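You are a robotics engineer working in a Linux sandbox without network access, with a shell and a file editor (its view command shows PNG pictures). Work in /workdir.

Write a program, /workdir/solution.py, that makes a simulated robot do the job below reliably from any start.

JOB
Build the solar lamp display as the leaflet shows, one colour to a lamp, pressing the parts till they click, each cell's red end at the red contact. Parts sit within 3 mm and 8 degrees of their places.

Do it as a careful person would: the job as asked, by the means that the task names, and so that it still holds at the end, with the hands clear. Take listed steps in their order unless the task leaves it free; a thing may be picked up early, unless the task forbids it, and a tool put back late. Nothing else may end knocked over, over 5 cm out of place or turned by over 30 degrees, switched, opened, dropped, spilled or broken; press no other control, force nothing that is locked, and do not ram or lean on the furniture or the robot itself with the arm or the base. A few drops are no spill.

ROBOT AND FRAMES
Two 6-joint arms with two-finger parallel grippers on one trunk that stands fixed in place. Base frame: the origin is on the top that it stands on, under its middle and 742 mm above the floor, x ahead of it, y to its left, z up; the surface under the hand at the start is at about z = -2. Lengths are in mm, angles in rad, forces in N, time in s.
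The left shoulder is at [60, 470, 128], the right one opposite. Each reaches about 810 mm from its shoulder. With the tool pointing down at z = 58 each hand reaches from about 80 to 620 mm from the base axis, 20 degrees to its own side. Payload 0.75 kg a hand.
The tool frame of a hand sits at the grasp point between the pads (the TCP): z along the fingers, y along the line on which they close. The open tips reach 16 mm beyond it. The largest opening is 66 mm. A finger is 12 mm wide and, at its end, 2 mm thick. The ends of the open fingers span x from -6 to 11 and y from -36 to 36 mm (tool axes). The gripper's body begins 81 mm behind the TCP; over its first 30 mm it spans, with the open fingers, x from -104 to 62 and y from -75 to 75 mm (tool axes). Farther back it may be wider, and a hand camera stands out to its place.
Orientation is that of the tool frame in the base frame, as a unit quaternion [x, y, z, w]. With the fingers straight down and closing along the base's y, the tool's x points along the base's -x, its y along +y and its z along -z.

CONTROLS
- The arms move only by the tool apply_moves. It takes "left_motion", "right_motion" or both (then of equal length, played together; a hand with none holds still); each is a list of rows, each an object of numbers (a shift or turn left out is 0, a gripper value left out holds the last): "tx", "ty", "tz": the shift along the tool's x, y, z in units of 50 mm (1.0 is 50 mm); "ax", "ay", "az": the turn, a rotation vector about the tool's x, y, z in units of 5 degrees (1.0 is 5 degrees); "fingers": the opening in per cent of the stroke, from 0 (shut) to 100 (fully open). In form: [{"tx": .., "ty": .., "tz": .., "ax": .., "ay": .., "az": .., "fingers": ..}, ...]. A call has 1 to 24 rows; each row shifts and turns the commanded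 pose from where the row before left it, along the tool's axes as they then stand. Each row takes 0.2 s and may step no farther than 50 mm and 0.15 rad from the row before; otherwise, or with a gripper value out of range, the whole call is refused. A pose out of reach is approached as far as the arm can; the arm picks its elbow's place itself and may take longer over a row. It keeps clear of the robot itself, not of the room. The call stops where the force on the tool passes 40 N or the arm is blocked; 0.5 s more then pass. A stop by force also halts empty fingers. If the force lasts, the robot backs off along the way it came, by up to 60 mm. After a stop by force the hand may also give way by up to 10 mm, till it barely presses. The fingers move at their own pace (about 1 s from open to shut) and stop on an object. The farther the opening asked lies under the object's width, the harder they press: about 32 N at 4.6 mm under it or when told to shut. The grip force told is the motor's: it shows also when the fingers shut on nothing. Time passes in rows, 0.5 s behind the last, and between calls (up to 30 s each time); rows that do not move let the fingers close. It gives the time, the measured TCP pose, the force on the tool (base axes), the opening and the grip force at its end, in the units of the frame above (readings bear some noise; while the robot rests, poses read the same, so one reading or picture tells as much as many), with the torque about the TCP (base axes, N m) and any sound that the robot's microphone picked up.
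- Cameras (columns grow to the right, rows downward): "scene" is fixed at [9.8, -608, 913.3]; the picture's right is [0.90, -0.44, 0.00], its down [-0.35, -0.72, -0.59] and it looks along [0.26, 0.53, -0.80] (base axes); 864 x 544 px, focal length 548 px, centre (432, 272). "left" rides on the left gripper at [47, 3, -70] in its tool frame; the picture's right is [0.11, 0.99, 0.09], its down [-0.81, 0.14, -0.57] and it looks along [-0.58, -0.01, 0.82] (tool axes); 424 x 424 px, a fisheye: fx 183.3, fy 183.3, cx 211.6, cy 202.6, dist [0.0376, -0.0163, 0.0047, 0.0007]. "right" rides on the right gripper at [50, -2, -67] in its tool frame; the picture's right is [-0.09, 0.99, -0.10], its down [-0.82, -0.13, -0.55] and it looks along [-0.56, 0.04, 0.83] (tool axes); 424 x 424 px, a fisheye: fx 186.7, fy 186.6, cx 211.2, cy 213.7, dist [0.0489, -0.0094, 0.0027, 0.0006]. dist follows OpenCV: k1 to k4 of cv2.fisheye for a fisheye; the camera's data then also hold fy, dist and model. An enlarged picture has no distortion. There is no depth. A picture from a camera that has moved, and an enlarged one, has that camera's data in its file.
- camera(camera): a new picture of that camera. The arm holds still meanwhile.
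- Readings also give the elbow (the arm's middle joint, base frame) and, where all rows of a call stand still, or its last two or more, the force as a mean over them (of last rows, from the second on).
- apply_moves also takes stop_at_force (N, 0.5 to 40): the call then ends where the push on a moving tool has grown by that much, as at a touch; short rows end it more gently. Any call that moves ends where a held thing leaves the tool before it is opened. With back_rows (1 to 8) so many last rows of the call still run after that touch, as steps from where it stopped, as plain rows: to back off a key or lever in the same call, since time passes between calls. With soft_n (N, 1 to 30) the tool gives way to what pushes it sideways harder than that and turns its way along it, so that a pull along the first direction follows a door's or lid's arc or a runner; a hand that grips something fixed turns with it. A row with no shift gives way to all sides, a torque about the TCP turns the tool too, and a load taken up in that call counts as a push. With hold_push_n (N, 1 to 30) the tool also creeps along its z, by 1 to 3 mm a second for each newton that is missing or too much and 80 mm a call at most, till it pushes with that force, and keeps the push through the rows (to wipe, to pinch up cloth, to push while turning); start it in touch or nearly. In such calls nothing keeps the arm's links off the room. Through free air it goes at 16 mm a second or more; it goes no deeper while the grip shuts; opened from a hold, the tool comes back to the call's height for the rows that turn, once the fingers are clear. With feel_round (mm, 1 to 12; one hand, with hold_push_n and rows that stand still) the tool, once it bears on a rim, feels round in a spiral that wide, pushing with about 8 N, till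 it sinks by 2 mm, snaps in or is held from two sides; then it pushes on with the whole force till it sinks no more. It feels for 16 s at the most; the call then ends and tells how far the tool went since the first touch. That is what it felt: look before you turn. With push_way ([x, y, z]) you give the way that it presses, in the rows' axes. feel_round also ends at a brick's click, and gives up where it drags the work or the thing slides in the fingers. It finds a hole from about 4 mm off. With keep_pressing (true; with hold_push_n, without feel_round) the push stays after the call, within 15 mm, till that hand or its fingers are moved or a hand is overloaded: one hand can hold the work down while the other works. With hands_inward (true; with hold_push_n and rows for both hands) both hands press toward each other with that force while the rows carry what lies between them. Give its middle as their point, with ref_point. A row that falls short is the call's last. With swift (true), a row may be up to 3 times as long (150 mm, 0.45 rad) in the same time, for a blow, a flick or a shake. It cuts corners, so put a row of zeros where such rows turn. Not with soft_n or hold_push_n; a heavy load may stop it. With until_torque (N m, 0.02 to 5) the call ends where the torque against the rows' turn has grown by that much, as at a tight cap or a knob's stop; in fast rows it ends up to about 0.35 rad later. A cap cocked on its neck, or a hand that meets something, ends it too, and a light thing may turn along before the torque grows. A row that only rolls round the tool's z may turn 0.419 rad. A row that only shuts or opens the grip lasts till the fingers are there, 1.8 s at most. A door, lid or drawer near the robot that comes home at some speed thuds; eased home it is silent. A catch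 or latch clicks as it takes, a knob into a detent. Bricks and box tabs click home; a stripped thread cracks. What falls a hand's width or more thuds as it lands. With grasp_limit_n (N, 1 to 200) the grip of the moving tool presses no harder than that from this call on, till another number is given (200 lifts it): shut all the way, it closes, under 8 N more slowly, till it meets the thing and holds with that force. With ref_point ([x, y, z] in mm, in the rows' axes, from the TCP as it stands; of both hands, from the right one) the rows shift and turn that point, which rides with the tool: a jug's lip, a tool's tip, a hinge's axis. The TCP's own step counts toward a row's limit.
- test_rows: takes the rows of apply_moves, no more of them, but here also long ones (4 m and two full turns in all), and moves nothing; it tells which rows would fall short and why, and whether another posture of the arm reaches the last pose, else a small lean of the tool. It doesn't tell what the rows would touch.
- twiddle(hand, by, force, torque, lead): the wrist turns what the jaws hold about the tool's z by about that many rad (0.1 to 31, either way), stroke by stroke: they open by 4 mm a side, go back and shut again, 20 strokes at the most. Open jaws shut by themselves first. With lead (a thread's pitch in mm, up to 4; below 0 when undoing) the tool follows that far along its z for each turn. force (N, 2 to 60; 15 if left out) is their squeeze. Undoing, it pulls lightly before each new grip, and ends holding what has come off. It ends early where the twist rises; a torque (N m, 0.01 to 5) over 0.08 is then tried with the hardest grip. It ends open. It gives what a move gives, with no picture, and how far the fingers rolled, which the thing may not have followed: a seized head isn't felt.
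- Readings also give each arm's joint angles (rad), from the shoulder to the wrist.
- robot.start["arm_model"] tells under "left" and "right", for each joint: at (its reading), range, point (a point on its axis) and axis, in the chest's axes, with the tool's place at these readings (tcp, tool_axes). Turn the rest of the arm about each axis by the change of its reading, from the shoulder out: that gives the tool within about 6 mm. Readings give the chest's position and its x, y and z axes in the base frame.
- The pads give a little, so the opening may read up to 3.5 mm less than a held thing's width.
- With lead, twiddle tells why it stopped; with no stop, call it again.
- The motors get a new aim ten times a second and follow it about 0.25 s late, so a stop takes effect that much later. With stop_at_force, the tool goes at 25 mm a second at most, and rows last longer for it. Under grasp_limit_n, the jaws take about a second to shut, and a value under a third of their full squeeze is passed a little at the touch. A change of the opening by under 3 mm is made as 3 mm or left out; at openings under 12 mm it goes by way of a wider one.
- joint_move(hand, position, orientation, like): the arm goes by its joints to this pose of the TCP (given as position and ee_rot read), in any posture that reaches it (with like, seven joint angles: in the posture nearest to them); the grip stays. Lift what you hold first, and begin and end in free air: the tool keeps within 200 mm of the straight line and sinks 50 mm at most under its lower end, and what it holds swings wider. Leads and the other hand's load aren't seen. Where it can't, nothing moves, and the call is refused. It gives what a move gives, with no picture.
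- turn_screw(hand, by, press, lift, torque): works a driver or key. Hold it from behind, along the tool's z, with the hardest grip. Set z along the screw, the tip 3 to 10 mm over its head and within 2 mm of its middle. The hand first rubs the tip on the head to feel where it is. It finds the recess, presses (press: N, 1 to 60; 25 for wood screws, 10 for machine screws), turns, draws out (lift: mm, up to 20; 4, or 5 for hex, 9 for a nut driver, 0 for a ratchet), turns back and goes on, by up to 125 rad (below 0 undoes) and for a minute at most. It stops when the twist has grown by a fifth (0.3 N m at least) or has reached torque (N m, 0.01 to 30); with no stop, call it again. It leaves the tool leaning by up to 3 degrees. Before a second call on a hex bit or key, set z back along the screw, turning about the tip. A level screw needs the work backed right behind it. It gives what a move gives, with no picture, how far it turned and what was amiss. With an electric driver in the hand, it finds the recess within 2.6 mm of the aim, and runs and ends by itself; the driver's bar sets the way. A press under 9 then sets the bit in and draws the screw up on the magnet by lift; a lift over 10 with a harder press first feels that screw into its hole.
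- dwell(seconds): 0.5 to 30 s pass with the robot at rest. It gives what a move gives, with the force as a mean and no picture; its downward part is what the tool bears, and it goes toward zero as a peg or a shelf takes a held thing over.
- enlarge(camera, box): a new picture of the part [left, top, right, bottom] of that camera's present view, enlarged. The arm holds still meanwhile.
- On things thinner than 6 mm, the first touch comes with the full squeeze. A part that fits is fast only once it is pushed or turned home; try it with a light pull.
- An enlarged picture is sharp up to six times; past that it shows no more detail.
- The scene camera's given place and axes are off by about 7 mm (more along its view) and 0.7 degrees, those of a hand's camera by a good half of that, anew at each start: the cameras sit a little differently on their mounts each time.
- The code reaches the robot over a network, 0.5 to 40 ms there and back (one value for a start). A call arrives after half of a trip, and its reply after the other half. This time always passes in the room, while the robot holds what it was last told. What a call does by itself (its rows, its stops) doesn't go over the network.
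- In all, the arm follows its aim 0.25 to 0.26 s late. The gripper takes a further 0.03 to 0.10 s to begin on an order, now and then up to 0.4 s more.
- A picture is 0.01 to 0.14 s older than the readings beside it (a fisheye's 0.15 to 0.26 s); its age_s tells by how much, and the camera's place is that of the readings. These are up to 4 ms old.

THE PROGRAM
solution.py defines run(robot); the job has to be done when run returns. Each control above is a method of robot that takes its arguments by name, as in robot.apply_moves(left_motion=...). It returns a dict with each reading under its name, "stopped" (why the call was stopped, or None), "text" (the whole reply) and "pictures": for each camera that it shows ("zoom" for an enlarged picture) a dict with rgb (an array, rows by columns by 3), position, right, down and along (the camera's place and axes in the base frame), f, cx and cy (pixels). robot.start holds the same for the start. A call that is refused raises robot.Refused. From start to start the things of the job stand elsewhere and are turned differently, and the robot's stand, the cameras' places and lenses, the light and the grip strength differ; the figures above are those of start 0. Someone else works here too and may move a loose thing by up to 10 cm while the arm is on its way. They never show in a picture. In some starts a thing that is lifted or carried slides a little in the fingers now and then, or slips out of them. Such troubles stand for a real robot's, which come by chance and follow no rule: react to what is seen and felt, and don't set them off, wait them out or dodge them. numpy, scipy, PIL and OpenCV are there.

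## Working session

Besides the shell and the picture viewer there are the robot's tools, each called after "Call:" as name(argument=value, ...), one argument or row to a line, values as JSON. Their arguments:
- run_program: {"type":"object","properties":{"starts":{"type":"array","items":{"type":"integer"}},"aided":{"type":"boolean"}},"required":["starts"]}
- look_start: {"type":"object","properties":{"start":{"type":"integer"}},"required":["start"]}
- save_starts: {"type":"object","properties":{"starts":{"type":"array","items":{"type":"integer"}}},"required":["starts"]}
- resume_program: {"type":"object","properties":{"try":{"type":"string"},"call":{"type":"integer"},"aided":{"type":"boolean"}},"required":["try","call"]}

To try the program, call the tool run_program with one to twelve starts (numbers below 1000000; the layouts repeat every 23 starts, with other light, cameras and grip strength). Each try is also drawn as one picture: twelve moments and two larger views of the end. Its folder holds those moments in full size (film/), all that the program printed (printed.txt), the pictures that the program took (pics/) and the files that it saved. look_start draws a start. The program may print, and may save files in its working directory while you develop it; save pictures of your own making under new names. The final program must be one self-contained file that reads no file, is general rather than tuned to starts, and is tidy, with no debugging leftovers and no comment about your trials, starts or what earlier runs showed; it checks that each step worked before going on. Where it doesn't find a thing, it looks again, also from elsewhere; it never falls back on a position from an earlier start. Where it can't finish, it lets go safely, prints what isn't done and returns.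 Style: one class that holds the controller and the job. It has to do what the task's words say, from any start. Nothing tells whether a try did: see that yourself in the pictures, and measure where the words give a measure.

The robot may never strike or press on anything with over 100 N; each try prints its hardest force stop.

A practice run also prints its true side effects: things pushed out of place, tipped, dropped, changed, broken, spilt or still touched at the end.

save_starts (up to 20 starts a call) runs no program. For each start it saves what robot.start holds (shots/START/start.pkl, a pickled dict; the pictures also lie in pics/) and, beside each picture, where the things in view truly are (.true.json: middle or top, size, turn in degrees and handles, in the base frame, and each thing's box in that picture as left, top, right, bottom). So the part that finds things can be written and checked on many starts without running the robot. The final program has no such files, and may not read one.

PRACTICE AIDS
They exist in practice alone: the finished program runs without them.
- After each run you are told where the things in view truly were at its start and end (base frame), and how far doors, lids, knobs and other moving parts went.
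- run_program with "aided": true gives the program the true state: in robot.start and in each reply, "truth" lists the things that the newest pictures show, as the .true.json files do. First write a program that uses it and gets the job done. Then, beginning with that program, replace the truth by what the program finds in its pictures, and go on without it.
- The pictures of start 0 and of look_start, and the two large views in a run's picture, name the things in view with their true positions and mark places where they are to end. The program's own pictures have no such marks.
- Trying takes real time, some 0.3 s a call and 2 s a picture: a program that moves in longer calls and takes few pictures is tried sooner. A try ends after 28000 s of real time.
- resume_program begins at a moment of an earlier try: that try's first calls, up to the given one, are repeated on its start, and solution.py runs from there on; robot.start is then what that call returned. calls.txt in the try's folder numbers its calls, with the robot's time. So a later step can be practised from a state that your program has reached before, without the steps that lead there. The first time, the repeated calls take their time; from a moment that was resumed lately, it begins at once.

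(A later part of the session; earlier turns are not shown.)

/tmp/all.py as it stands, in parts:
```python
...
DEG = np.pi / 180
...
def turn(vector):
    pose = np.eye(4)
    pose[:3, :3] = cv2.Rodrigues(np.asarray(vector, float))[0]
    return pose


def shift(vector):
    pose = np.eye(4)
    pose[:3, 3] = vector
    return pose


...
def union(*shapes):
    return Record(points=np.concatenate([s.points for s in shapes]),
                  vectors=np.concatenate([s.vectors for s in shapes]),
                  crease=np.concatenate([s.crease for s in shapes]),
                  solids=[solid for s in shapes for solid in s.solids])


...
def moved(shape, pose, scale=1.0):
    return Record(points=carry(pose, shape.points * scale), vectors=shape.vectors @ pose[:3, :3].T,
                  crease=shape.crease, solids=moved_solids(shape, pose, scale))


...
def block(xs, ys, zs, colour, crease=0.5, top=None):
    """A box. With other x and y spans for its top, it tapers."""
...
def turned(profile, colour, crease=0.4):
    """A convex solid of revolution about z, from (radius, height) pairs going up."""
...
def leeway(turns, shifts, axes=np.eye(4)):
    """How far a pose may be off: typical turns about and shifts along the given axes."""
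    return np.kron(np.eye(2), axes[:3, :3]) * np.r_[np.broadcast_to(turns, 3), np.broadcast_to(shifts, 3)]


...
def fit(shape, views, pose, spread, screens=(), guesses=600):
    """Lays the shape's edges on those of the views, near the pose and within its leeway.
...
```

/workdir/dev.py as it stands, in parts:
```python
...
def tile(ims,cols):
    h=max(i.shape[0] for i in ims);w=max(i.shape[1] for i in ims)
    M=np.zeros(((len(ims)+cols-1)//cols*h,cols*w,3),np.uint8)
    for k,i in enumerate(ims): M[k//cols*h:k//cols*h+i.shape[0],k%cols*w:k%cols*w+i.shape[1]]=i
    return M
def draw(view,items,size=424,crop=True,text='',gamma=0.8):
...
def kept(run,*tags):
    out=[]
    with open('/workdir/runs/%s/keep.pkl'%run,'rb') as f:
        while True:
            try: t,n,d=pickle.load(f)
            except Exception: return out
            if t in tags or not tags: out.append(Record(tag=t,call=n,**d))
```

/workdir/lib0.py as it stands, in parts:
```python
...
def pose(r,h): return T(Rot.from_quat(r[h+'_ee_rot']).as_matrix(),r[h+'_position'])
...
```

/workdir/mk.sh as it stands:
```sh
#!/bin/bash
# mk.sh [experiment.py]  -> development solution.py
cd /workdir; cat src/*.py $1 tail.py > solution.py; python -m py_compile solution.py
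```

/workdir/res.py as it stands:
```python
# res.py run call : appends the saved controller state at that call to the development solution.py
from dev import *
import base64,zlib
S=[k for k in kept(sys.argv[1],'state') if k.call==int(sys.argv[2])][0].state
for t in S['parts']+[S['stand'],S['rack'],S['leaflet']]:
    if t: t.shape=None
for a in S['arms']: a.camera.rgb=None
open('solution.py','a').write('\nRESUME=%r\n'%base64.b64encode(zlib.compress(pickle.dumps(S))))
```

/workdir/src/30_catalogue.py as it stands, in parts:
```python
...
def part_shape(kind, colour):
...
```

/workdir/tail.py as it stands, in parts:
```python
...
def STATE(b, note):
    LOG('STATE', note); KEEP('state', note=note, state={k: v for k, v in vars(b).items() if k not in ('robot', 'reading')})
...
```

```bash
cd /workdir && ls runs | tail -2; cut -c1-200 runs/017*/log.txt
```

```text
016_start4
017_start4
 443.9 #246   TRUE orange spike [-530.5  -20.4  -39.4] 96 83
 443.9 #246 white spike left 3.0 -65
 459.1 #252   see white spike 0.89 0.88 [474.3 295.6   1.6] [-0.9  1.5 -0.1] [ 0.4 -0.   0.3]
 470.2 #261   see white spike 0.86 0.86 [474.3 295.8   1.6] [0.  0.1 0. ] [ 0.1 -0.  -0. ]
 471.9 #262   down [-1.1 -0.1 -1. ]
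 473.0 #263   gap 14.8 16.1 32.5 [-1.1  0.1 -1.5]
 483.6 #266   aside [ 0. -0.  0.]
 484.6 #268   held 0.71 0.59 [ 0.  -0.   0.2] [-0.1  0.7  0. ]
 484.6 #270   seat 0.8 0.87 48 [ 0.4 -1.1  0.3] [-0.2  0.6  0. ] [-1.   0.5  0.8]
 489.1 #273   settled [-0.7 -0.1 -0.1]
 490.1 #275   held 0.69 0.38 [-0.1 -0.1  0. ] [-0.1 -0.4 -0. ]
 490.1 #277   seat 0.78 0.86 44 [ 0.3 -1.   0.1] [-0.2  0.5  0.1] [-1.2  0.7  0.9]
 498.1 #282   settled [ 0.7 -0.1  0.8]
 499.2 #284   TRUE white spike [ 0.3  0.2 58.6] -103 0
 499.2 #284    hover [ 0.6 -0.1 58.9] rot [ 0.3 -0.1  0. ] F [1.0, -0.4, 2.6] 14.8
 502.9 #285    down [0.1 0.3 0.9] rot [0.1 0.2 0.3] F [0.9, -0.6, 4.2] 14.8
 503.7 #286    press 7 [ 0.4 -0.2  0.7] rot [-0.3  0.   0.4] F [0.4, -2.4, 9.7] 14.8
 504.4 #287    says: heard: snap ['heard']
 504.4 #287    press 14 [ 0.  -0.4 -0.4] rot [-0.2  0.1  0.1] F [1.2, -4.9, 16.3] 14.8
 505.2 #288    press 21 [-0.  -0.5 -0.5] rot [-0.3  0.1  0.1] F [4.4, -6.4, 20.8] 14.8
 505.9 #289    press 28 [-0.1 -0.6 -0.6] rot [-0.4  0.1  0.1] F [5.1, -7.7, 25.8] 14.8
 506.8 #290    relax [-0.1 -0.3 -0.4] rot [-0.4  0.2  0.3] F [-1.8, 0.7, 0.3] 14.8
 507.8 #291    open [-0.2 -0.5 -0.5] rot [-0.6  0.3  0.3] F [-0.3, -1.2, -0.1] 31.7
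 510.7 #294   after 0.84 [ 0.4  0.1 -0.1]
 510.7 #295   TRUE white spike [ 0.3  0.2 -0.4] -103 0
 510.7 #295 STATE white spike
 510.7 #295 white tube left 0.0 -50
 521.2 #299   see white tube 0.89 0.89 [406.3 490.1   3.3] [ 0.9  0.5 -0.4] [-0.1 -0.1 -0.6]
 532.3 #308   see white tube 0.85 0.84 [406.4 490.1   3.1] [ 0.1  0.  -0.2] [-0.1 -0.2  0. ]
 534.0 #309   down [-0.5 -0.2  0.3]
 534.9 #310   gap 20.9 22.1 32.2 [-1.4 -1.4 -1.3]
 545.2 #313   aside [ 0. -0.  0.]
 546.3 #315   held 0.72 0.48 [ 0.1 -0.  -1.1] [ 0.1  0.7 -0.2]
 546.3 #317   seat 0.78 0.82 202 [ 0.1 -0.3  0.3] [-0.   0.9  0.2] [-0.5  0.1  0.6]
 549.2 #319   settled [-0.4 -0.2  0.7]
 550.3 #321   held 0.67 0.3 [-0. -0. -0.] [-0.   0.1  0. ]
 550.3 #323   seat 0.79 0.8 175 [ 0.3 -0.6  0.6] [-0.1  0.8  0.1] [-0.3  0.1  0.3]
 555.3 #326   settled [ 0.1 -0.1  0.8]
 556.3 #328   TRUE white tube [ 0.3  0.2 32.1] -107 0
 556.3 #328    hover [ 0.1  0.1 32.5] rot [ 0.2 -0.1 -0.3] F [0.5, -0.8, 3.3] 20.9
 558.9 #329    down [-0.4 -0.2  1.2] rot [ 0.2  0.1 -0.4] F [-0.8, -1.2, 4.5] 20.9
 559.6 #330    press 7 [-0.1 -0.2  0.9] rot [ 0.1  0.  -0.4] F [-0.8, -3.0, 11.9] 20.9
 560.4 #331    says: heard: snap ['heard']
 560.4 #331    press 14 [-0.2  0.2 -0.1] rot [ 0.1 -0.  -0.2] F [0.7, 0.1, 15.2] 20.9
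 561.3 #332    press 21 [-0.4  0.1 -0.1] rot [ 0.   0.1 -0.2] F [1.2, -5.5, 22.7] 20.9
 562.0 #333    press 28 [-1.1 -0.  -2.2] rot [-0.3  0.7 -0.2] F [5.7, -12.1, 27.7] 21.2
 563.0 #334    relax [-0.9  0.3 -2.1] rot [-0.1  0.7 -0.4] F [2.4, -9.7, -3.1] 20.9
 564.7 #335    open [-0.6  0.  -1.5] rot [-0.2  0.6 -0.4] F [0.3, -1.0, 1.4] 38.2
 567.7 #338   after 0.68 [-0.6  0.3  0.4]
 567.7 #339   TRUE white tube [0.3 0.2 0.1] -108 0
 567.7 #339 STATE white tube
 567.7 #339 white lens right 0.0 -25
 585.1 #345   see white lens 0.68 0.6 [ 320.8 -283.7   23.9] [ 0.5 -2.7  0.9] [-0.2 -0.9  0.1]
 595.8 #354   see white lens 0.67 0.59 [ 320.9 -283.7   23.8] [ 0.1 -0.  -0. ] [-0.1 -0.1 -0. ]
 597.7 #355   down [0.4 0.8 1.6]
 600.7 #357   gap 55.1 56.2 32.4 [ 0.2 -0.7 -0.3]
 609.3 #360   aside [0.4 0.7 0. ]
 610.4 #362   held 0.57 0.54 [ 0.6  0.1 -0.6] [-0.1  0.   0.1]
 610.4 #364   seat 0.7 0.78 224 [-1.1  0.5  0.3] [-0.4  0.1 -0.2] [-0.2 -0.4  1.3]
 615.0 #367   settled [ 0.6 -0.3 -0.4]
 616.0 #369   held 0.57 0.54 [0.  0.1 0. ] [-0.1 -0.   0.1]
 616.0 #371   seat 0.72 0.82 130 [-0.8  0.3  0.2] [-0.1  0.  -0. ] [-0.  -0.2  1.4]
 622.6 #375   settled [0.6 0.1 0.1]
 623.7 #377   TRUE white lens [ 0.3  1.2 22.7] -62 1
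 623.7 #377    hover [ 0.7  0.  22.1] rot [ 0.1 -0.  -0. ] F [5.8, 12.7, 2.9] 55.1
 625.7 #378    down [0.6 0.8 0.8] rot [ 0.4  0.  -0.1] F [2.9, 5.7, 6.3] 55.1
 626.5 #379    press 7 [0.7 0.5 0.7] rot [ 0.4 -0.1 -0.2] F [3.6, 6.9, 10.4] 55.1
 627.2 #380    press 14 [ 0.2 -0.7  0.6] rot [ 0.  -0.  -0.2] F [-1.3, -2.3, 12.2] 55.1
 627.9 #381    says: heard: snap ['heard']
 627.9 #381    press 21 [-0.2 -0.5 -0.3] rot [ 0.  -0.  -0.2] F [4.1, 6.5, 22.9] 55.1
 628.7 #382    press 28 [-0.5 -1.1 -1.4] rot [-0.1  0.2 -0.2] F [-1.5, -3.0, 23.1] 55.4
 629.6 #383    relax [-0.7 -1.2 -1.6] rot [-0.2  0.2 -0.1] F [-2.6, -5.6, -5.8] 55.1
 630.5 #384    open [ 0.1 -0.7 -1.2] rot [-0.   0.  -0.1] F [2.4, 2.8, 0.9] 65.9
 633.5 #387   after 0.63 [ 0.1  0.3 -0. ]
 633.5 #388   TRUE white lens [ 0.3  0.2 -0.3] -63 0
 633.5 #388 STATE white lens
 633.5 #388 white head right 0.1 -25
 641.5 #392   see white head 0.65 0.57 [ 132.6 -320.3    9.9] [-0.2 -0.2 -0.4] [ 0.1 -0.8  1. ]
 646.0 #397   see white head 0.57 0.49 [ 132.6 -320.5   10.1] [ 0.  -0.1  0.2] [ 0.2 -0.1  0.2]
 648.0 #398   down [-0.1  0.1  1.1]
 649.4 #399   gap 54.4 56.2 31.7 [-0.3  0.1  0.4]
 658.5 #402   aside [0.2 0.8 0. ]
 659.5 #404   held 0.52 0.48 [-0.4 -0.   0.1] [0.3 0.5 0.1]
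 659.5 #406   seat 0.65 0.54 363 [-0.4  1.   0.5] [-0.3  0.1 -0.5] [-0.1 -0.2  0.6]
 662.4 #408   settled [ 0.5 -0.3 -0.4]
 663.4 #410   held 0.55 0.5 [-0. -0. -0.] [0.1 0.  0. ]
 663.4 #412   seat 0.65 0.45 290 [-0.4  0.8  1. ] [-0.3  0.2 -0.2] [0.1 0.2 0.1]
 670.1 #416   settled [-0.1  0.3  0.6]
 671.2 #418   TRUE white head [-0.7  0.3 14.6] 0 1
 671.2 #418    hover [-0.2  0.3 14.7] rot [-0.1 -0.1  0.1] F [8.2, 13.7, 4.0] 54.4
 672.7 #419    down [-0.3  0.1  1.8] rot [ 0.1  0.1 -0. ] F [6.8, 12.9, 2.5] 54.4
 673.5 #420    press 7 [-0.5 -0.5  1.4] rot [ 0.1 -0.  -0.1] F [4.2, 7.6, 7.4] 54.4
 674.2 #421    press 14 [-0.8 -1.5  1. ] rot [ 0.1 -0.  -0.1] F [3.0, 4.4, 10.8] 54.4
 675.0 #422    press 21 [-0.8 -2.   0.9] rot [ 0.1 -0.1 -0.1] F [2.2, 7.3, 17.4] 54.4
 675.7 #423    says: heard: snap ['heard']
 675.7 #423    press 28 [-1.  -2.7 -0.2] rot [-0.1 -0.1  0.2] F [1.2, 4.0, 20.3] 54.4
 676.6 #424    relax [-0.6 -1.3  0.1] rot [ 0.3 -0.2  0.3] F [4.1, 8.0, 2.1] 54.4
 677.6 #425    open [-1.  -1.7 -2.3] rot [0.1 0.  0.2] F [6.4, 9.7, 3.1] 65.9
 680.5 #428   after 0.59 [-0.1 -0.3  0.6]
 680.5 #429   TRUE white head [ 0.3  0.2 -0.4] 0 0
 680.5 #429 STATE white head
 680.5 #429 white cell left 0.5 -100
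 695.3 #435   see white cell 0.72 0.62 [ 66.  249.3   1.2] [ 2.  -0.2  1.5] [-0.2  0.1  0.3]
 704.8 #443   see white cell 0.66 0.56 [ 66.1 249.7   2. ] [0.1 0.3 0.9] [ 0.4 -0.2  0. ]
 706.3 #444   down [-0.3 -0.5 -0. ]
 707.5 #445   gap 12.6 14.0 32.1 [-0.5  0.2 -0.8]
 713.8 #447   aside [  0.7 -18.8   0. ]
 714.8 #449   held 0.65 0.49 [-1.  -0.1  0.2] [-0.1 -0.9 -0.4]
 714.8 #451   seat 0.65 0.63 500 [ 0.7 -0.1  1.4] [-0.1  0.3 -0.1] [0.  0.4 0.5]
 721.0 #455   settled [ 0.2 -0.   0.3]
 722.0 #457   TRUE white cell [ 0.3  0.2 22. ] 0 1
 722.0 #457    hover [ 0.2 -0.  21.4] rot [-0.1 -0.1  0. ] F [6.3, -9.5, 3.8] 12.6
 724.0 #458    down [ 0.1 -0.2  5.1] rot [-0.7 -0.4  0. ] F [7.0, -10.8, 6.9] 12.6
 724.7 #459    press 7 [-0.3  0.2  3.8] rot [-0.6 -0.4 -0.3] F [4.2, -6.5, 8.9] 12.6
 725.5 #460    says: heard: snap ['heard']
 725.5 #460    press 14 [-0.9  0.9  0.7] rot [-0.2 -0.2 -0.3] F [1.5, -1.9, 7.6] 12.6
 726.2 #461    press 21 [-0.7  1.3  0.3] rot [-0.4 -0.5 -0.2] F [5.5, -8.9, 19.1] 12.6
 727.0 #462    press 28 [-1.   2.   0.2] rot [-0.2 -0.3 -0.2] F [6.2, -9.6, 24.9] 12.6
 727.7 #463    relax [-0.9  1.7  0.4] rot [-0.3 -0.2 -0.2] F [-5.5, 7.4, -8.8] 12.6
 729.0 #464    open [-0.8  1.2  0.6] rot [-0.4 -0.3 -0.2] F [1.4, -2.9, 2.3] 29.5
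 732.0 #467   after 0.71 [ 0.4 -0.6  0.2]
 732.0 #468   TRUE white cell [0.3 0.2 1. ] 0 1
 732.0 #468 STATE white cell
 732.0 #468 white lid right 0.1 -25
 744.6 #473   see white lid 0.91 0.9 [ 418.1 -528.4    6. ] [-0.7  1.5 -1.2] [-0.2  0.1 -0.1]
 750.9 #479   see white lid 0.9 0.9 [ 418.1 -528.4    6. ] [-0.  0.  0.] [-0.   0.1  0. ]
 752.6 #480   down [ 0.1 -1.1 -0.2]
 754.0 #481   gap 55.8 57.2 31.9 [-1.  -1.2 -0.8]
 763.9 #484   aside [0.3 0.5 0. ]
 764.9 #486   held 0.85 0.81 [-0.4 -0.  -0.6] [-0.1 -0.1 -0.2]
 764.9 #488   seat 0.71 0.6 478 [-0.4  0.8  0.9] [-0.3  0.2  0.1] [-0.2 -0.1  0.7]
 772.5 #493   settled [ 0.1 -0.7 -0.5]
 773.5 #495   held 0.86 0.82 [-0. -0. -0.] [-0.  -0.  -0.1]
 773.5 #497   seat 0.7 0.64 359 [-0.6  1.1  1. ] [-0.3  0.2  0.1] [-0.1 -0.2  0.6]
 782.0 #502   settled [ 1.2 -0.2  1.6]
 783.0 #504   TRUE white lid [ 0.3  1.2 22.7] -180 0
 783.0 #504    hover [ 1.  -0.3 22.9] rot [-0.2  0.  -0. ] F [7.7, 14.3, 5.8] 55.8
 785.0 #505    down [-0.  -1.1  1.3] rot [ 0.5 -0.1 -0. ] F [4.5, 8.4, 1.4] 55.8
 785.7 #506    press 7 [-0.4 -1.3  1.1] rot [ 0.5  0.  -0. ] F [6.4, 10.7, 9.8] 55.8
 786.6 #507    press 14 [-0.6 -2.   1. ] rot [ 0.6 -0.2 -0. ] F [1.8, 3.2, 11.8] 55.8
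 787.4 #508    says: heard: snap ['heard']
 787.4 #508    press 21 [-1.  -2.9 -0. ] rot [ 0.8 -0.2 -0.1] F [3.3, 6.6, 18.7] 55.8
 788.1 #509    press 28 [-1.3 -3.5 -0.1] rot [ 0.5 -0.1 -0. ] F [3.0, 7.2, 22.0] 55.8
 789.1 #510    relax [-1.  -2.4  0.1] rot [ 0.8 -0.3 -0.1] F [3.2, 8.3, -0.1] 55.8
 790.0 #511    open [-1.  -2.  -0.2] rot [ 0.9 -0.2 -0. ] F [4.3, 10.6, 2.8] 65.9
 793.0 #514   after 0.85 [-0.1 -0.1  0.4]
 793.0 #515   TRUE white lid [0.3 0.2 0.7] -179 0
 793.0 #515 STATE white lid
 793.0 #515 real 238 cpu 9
```

```bash
cd /workdir && export OPENBLAS_NUM_THREADS=1
cat > /tmp/t.py <<'EOF'
from dev import *
K=kept('017_start4','pick','held','local'); ims=[]; seen=set()
for k in K:
    if (k.tag,k.part) in seen: continue
    seen.add((k.tag,k.part)); c,kind=k.part.split(); sh=moved(part_shape(kind,c),np.eye(4),1.003)
    ims.append(draw(k.view,[(k.shape,k.pose),(sh,k.held)] if k.tag=='local' else [(sh,k.pose)],310,False,k.tag+' '+k.part))
cv2.imwrite('v/a.png',tile(ims,6))
EOF
python /tmp/t.py; ls runs/017_start4/film
```

```text
00_0s.png
01_28s.png
02_63s.png
03_107s.png
04_135s.png
05_183s.png
06_242s.png
07_311s.png
08_391s.png
09_520s.png
10_645s.png
11_793s.png
```

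View /workdir/v/a.png

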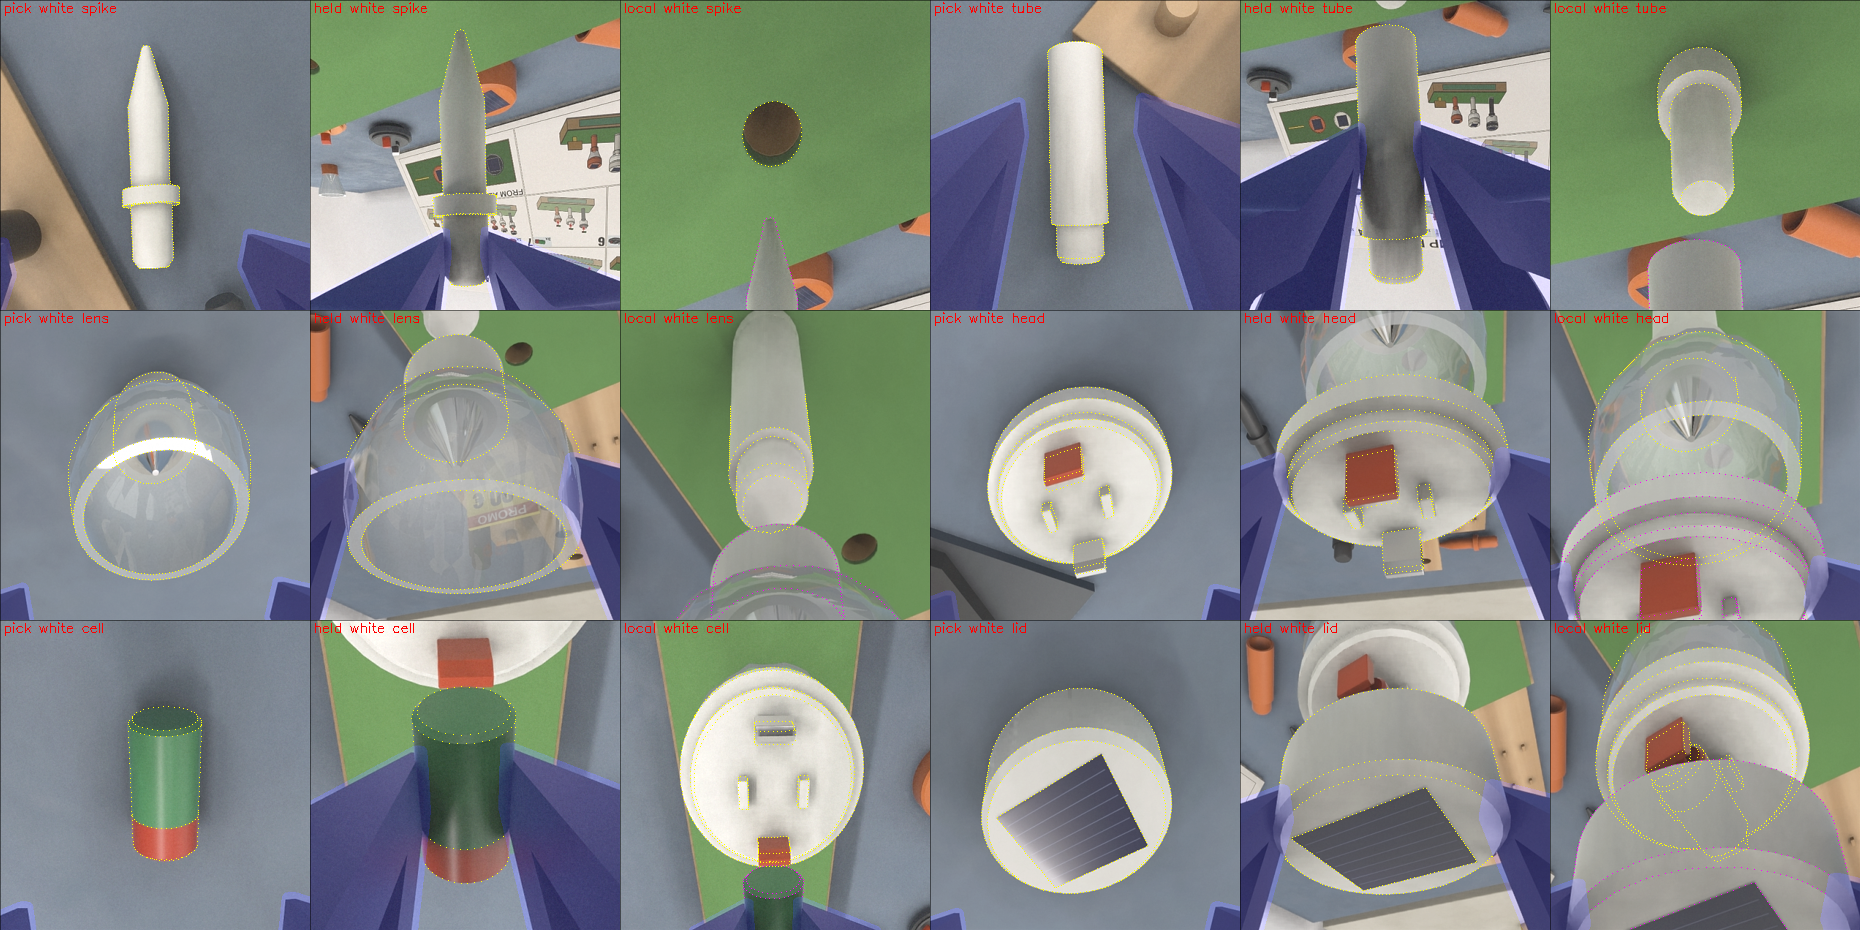

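```bash
cd /workdir && export OPENBLAS_NUM_THREADS=1 && cat > /tmp/t.py <<'EOF'
from dev import *
V=[(k.view,k.pose) for k in kept('017_start4','pick','held','after') if k.part=='white head']+[(k.view,k.pose) for k in kept('016_start4','second') if 'head' in k.part]
k=[k for k in kept('017_start4','local') if k.part=='white cell'][0]; V.append((k.view,k.pose@shift(1.003*184.3*Z)))
P=dict(z0=0,r0=20,r1=22,z1=5.7,R=28,z2=11.6,r2=24.6,z3=14.7,r3=23.4,z4=16,x0=14.7,x1=17.6,w=5,zc=27,x2=16.4,zt=29,l=4,y0=7.4,y1=10.1,zr=20)
def mk(p):
    p=Record(**p); c=None
    con=union(block((p.x0,p.x1),(-p.w,p.w),(p.z4,p.zt),c)); rib=block((-p.l,p.l),(p.y0,p.y1),(p.z4,p.zr),c)
    return moved(union(turned([(p.r0,p.z0),(p.r1,p.z0+2),(p.r1,p.z1)],c),turned([(p.R,p.z1),(p.R,p.z2)],c),turned([(p.r2,p.z2),(p.r2,p.z3),(p.r3,p.z4)],c),con,rib,moved(union(con,rib),turn(np.pi*Z))),np.eye(4),1.005)
def ev(p): sh=mk(p); return np.mean([fit(sh,[v],T,leeway(.5*DEG,1),guesses=30).score for v,T in V])
b=ev(P); print(len(V),b)
for st in (.8,.4,.25):
  for n in P:
    if n in('R','z2','zc','x2'): continue
    for d in (st,-st):
        while True:
            q={**P,n:P[n]+d}; e=ev(q)
            if e>b+.001: P,b=q,e
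            else: break
  print(round(b,3),{k:round(v,1) for k,v in P.items()})
EOF
time python /tmp/t.py
```

```text
8 0.5501557262300398
0.566 {'z0': 0, 'r0': 20, 'r1': 22, 'z1': 5.7, 'R': 28, 'z2': 11.6, 'r2': 24.6, 'z3': 14.7, 'r3': 22.6, 'z4': 16, 'x0': 14.7, 'x1': 17.6, 'w': 5, 'zc': 27, 'x2': 16.4, 'zt': 28.2, 'l': 4, 'y0': 7.4, 'y1': 10.1, 'zr': 20}
0.572 {'z0': 0, 'r0': 20, 'r1': 22, 'z1': 5.3, 'R': 28, 'z2': 11.6, 'r2': 24.6, 'z3': 14.7, 'r3': 22.6, 'z4': 16, 'x0': 14.7, 'x1': 18.0, 'w': 5, 'zc': 27, 'x2': 16.4, 'zt': 28.2, 'l': 4, 'y0': 7.4, 'y1': 10.1, 'zr': 20}
0.573 {'z0': 0, 'r0': 20, 'r1': 22, 'z1': 5.3, 'R': 28, 'z2': 11.6, 'r2': 24.6, 'z3': 14.7, 'r3': 22.6, 'z4': 16, 'x0': 14.7, 'x1': 18.0, 'w': 5, 'zc': 27, 'x2': 16.4, 'zt': 28.2, 'l': 4, 'y0': 7.4, 'y1': 10.3, 'zr': 20}
real	0m13.539s
user	0m13.284s
sys	0m0.122s
```

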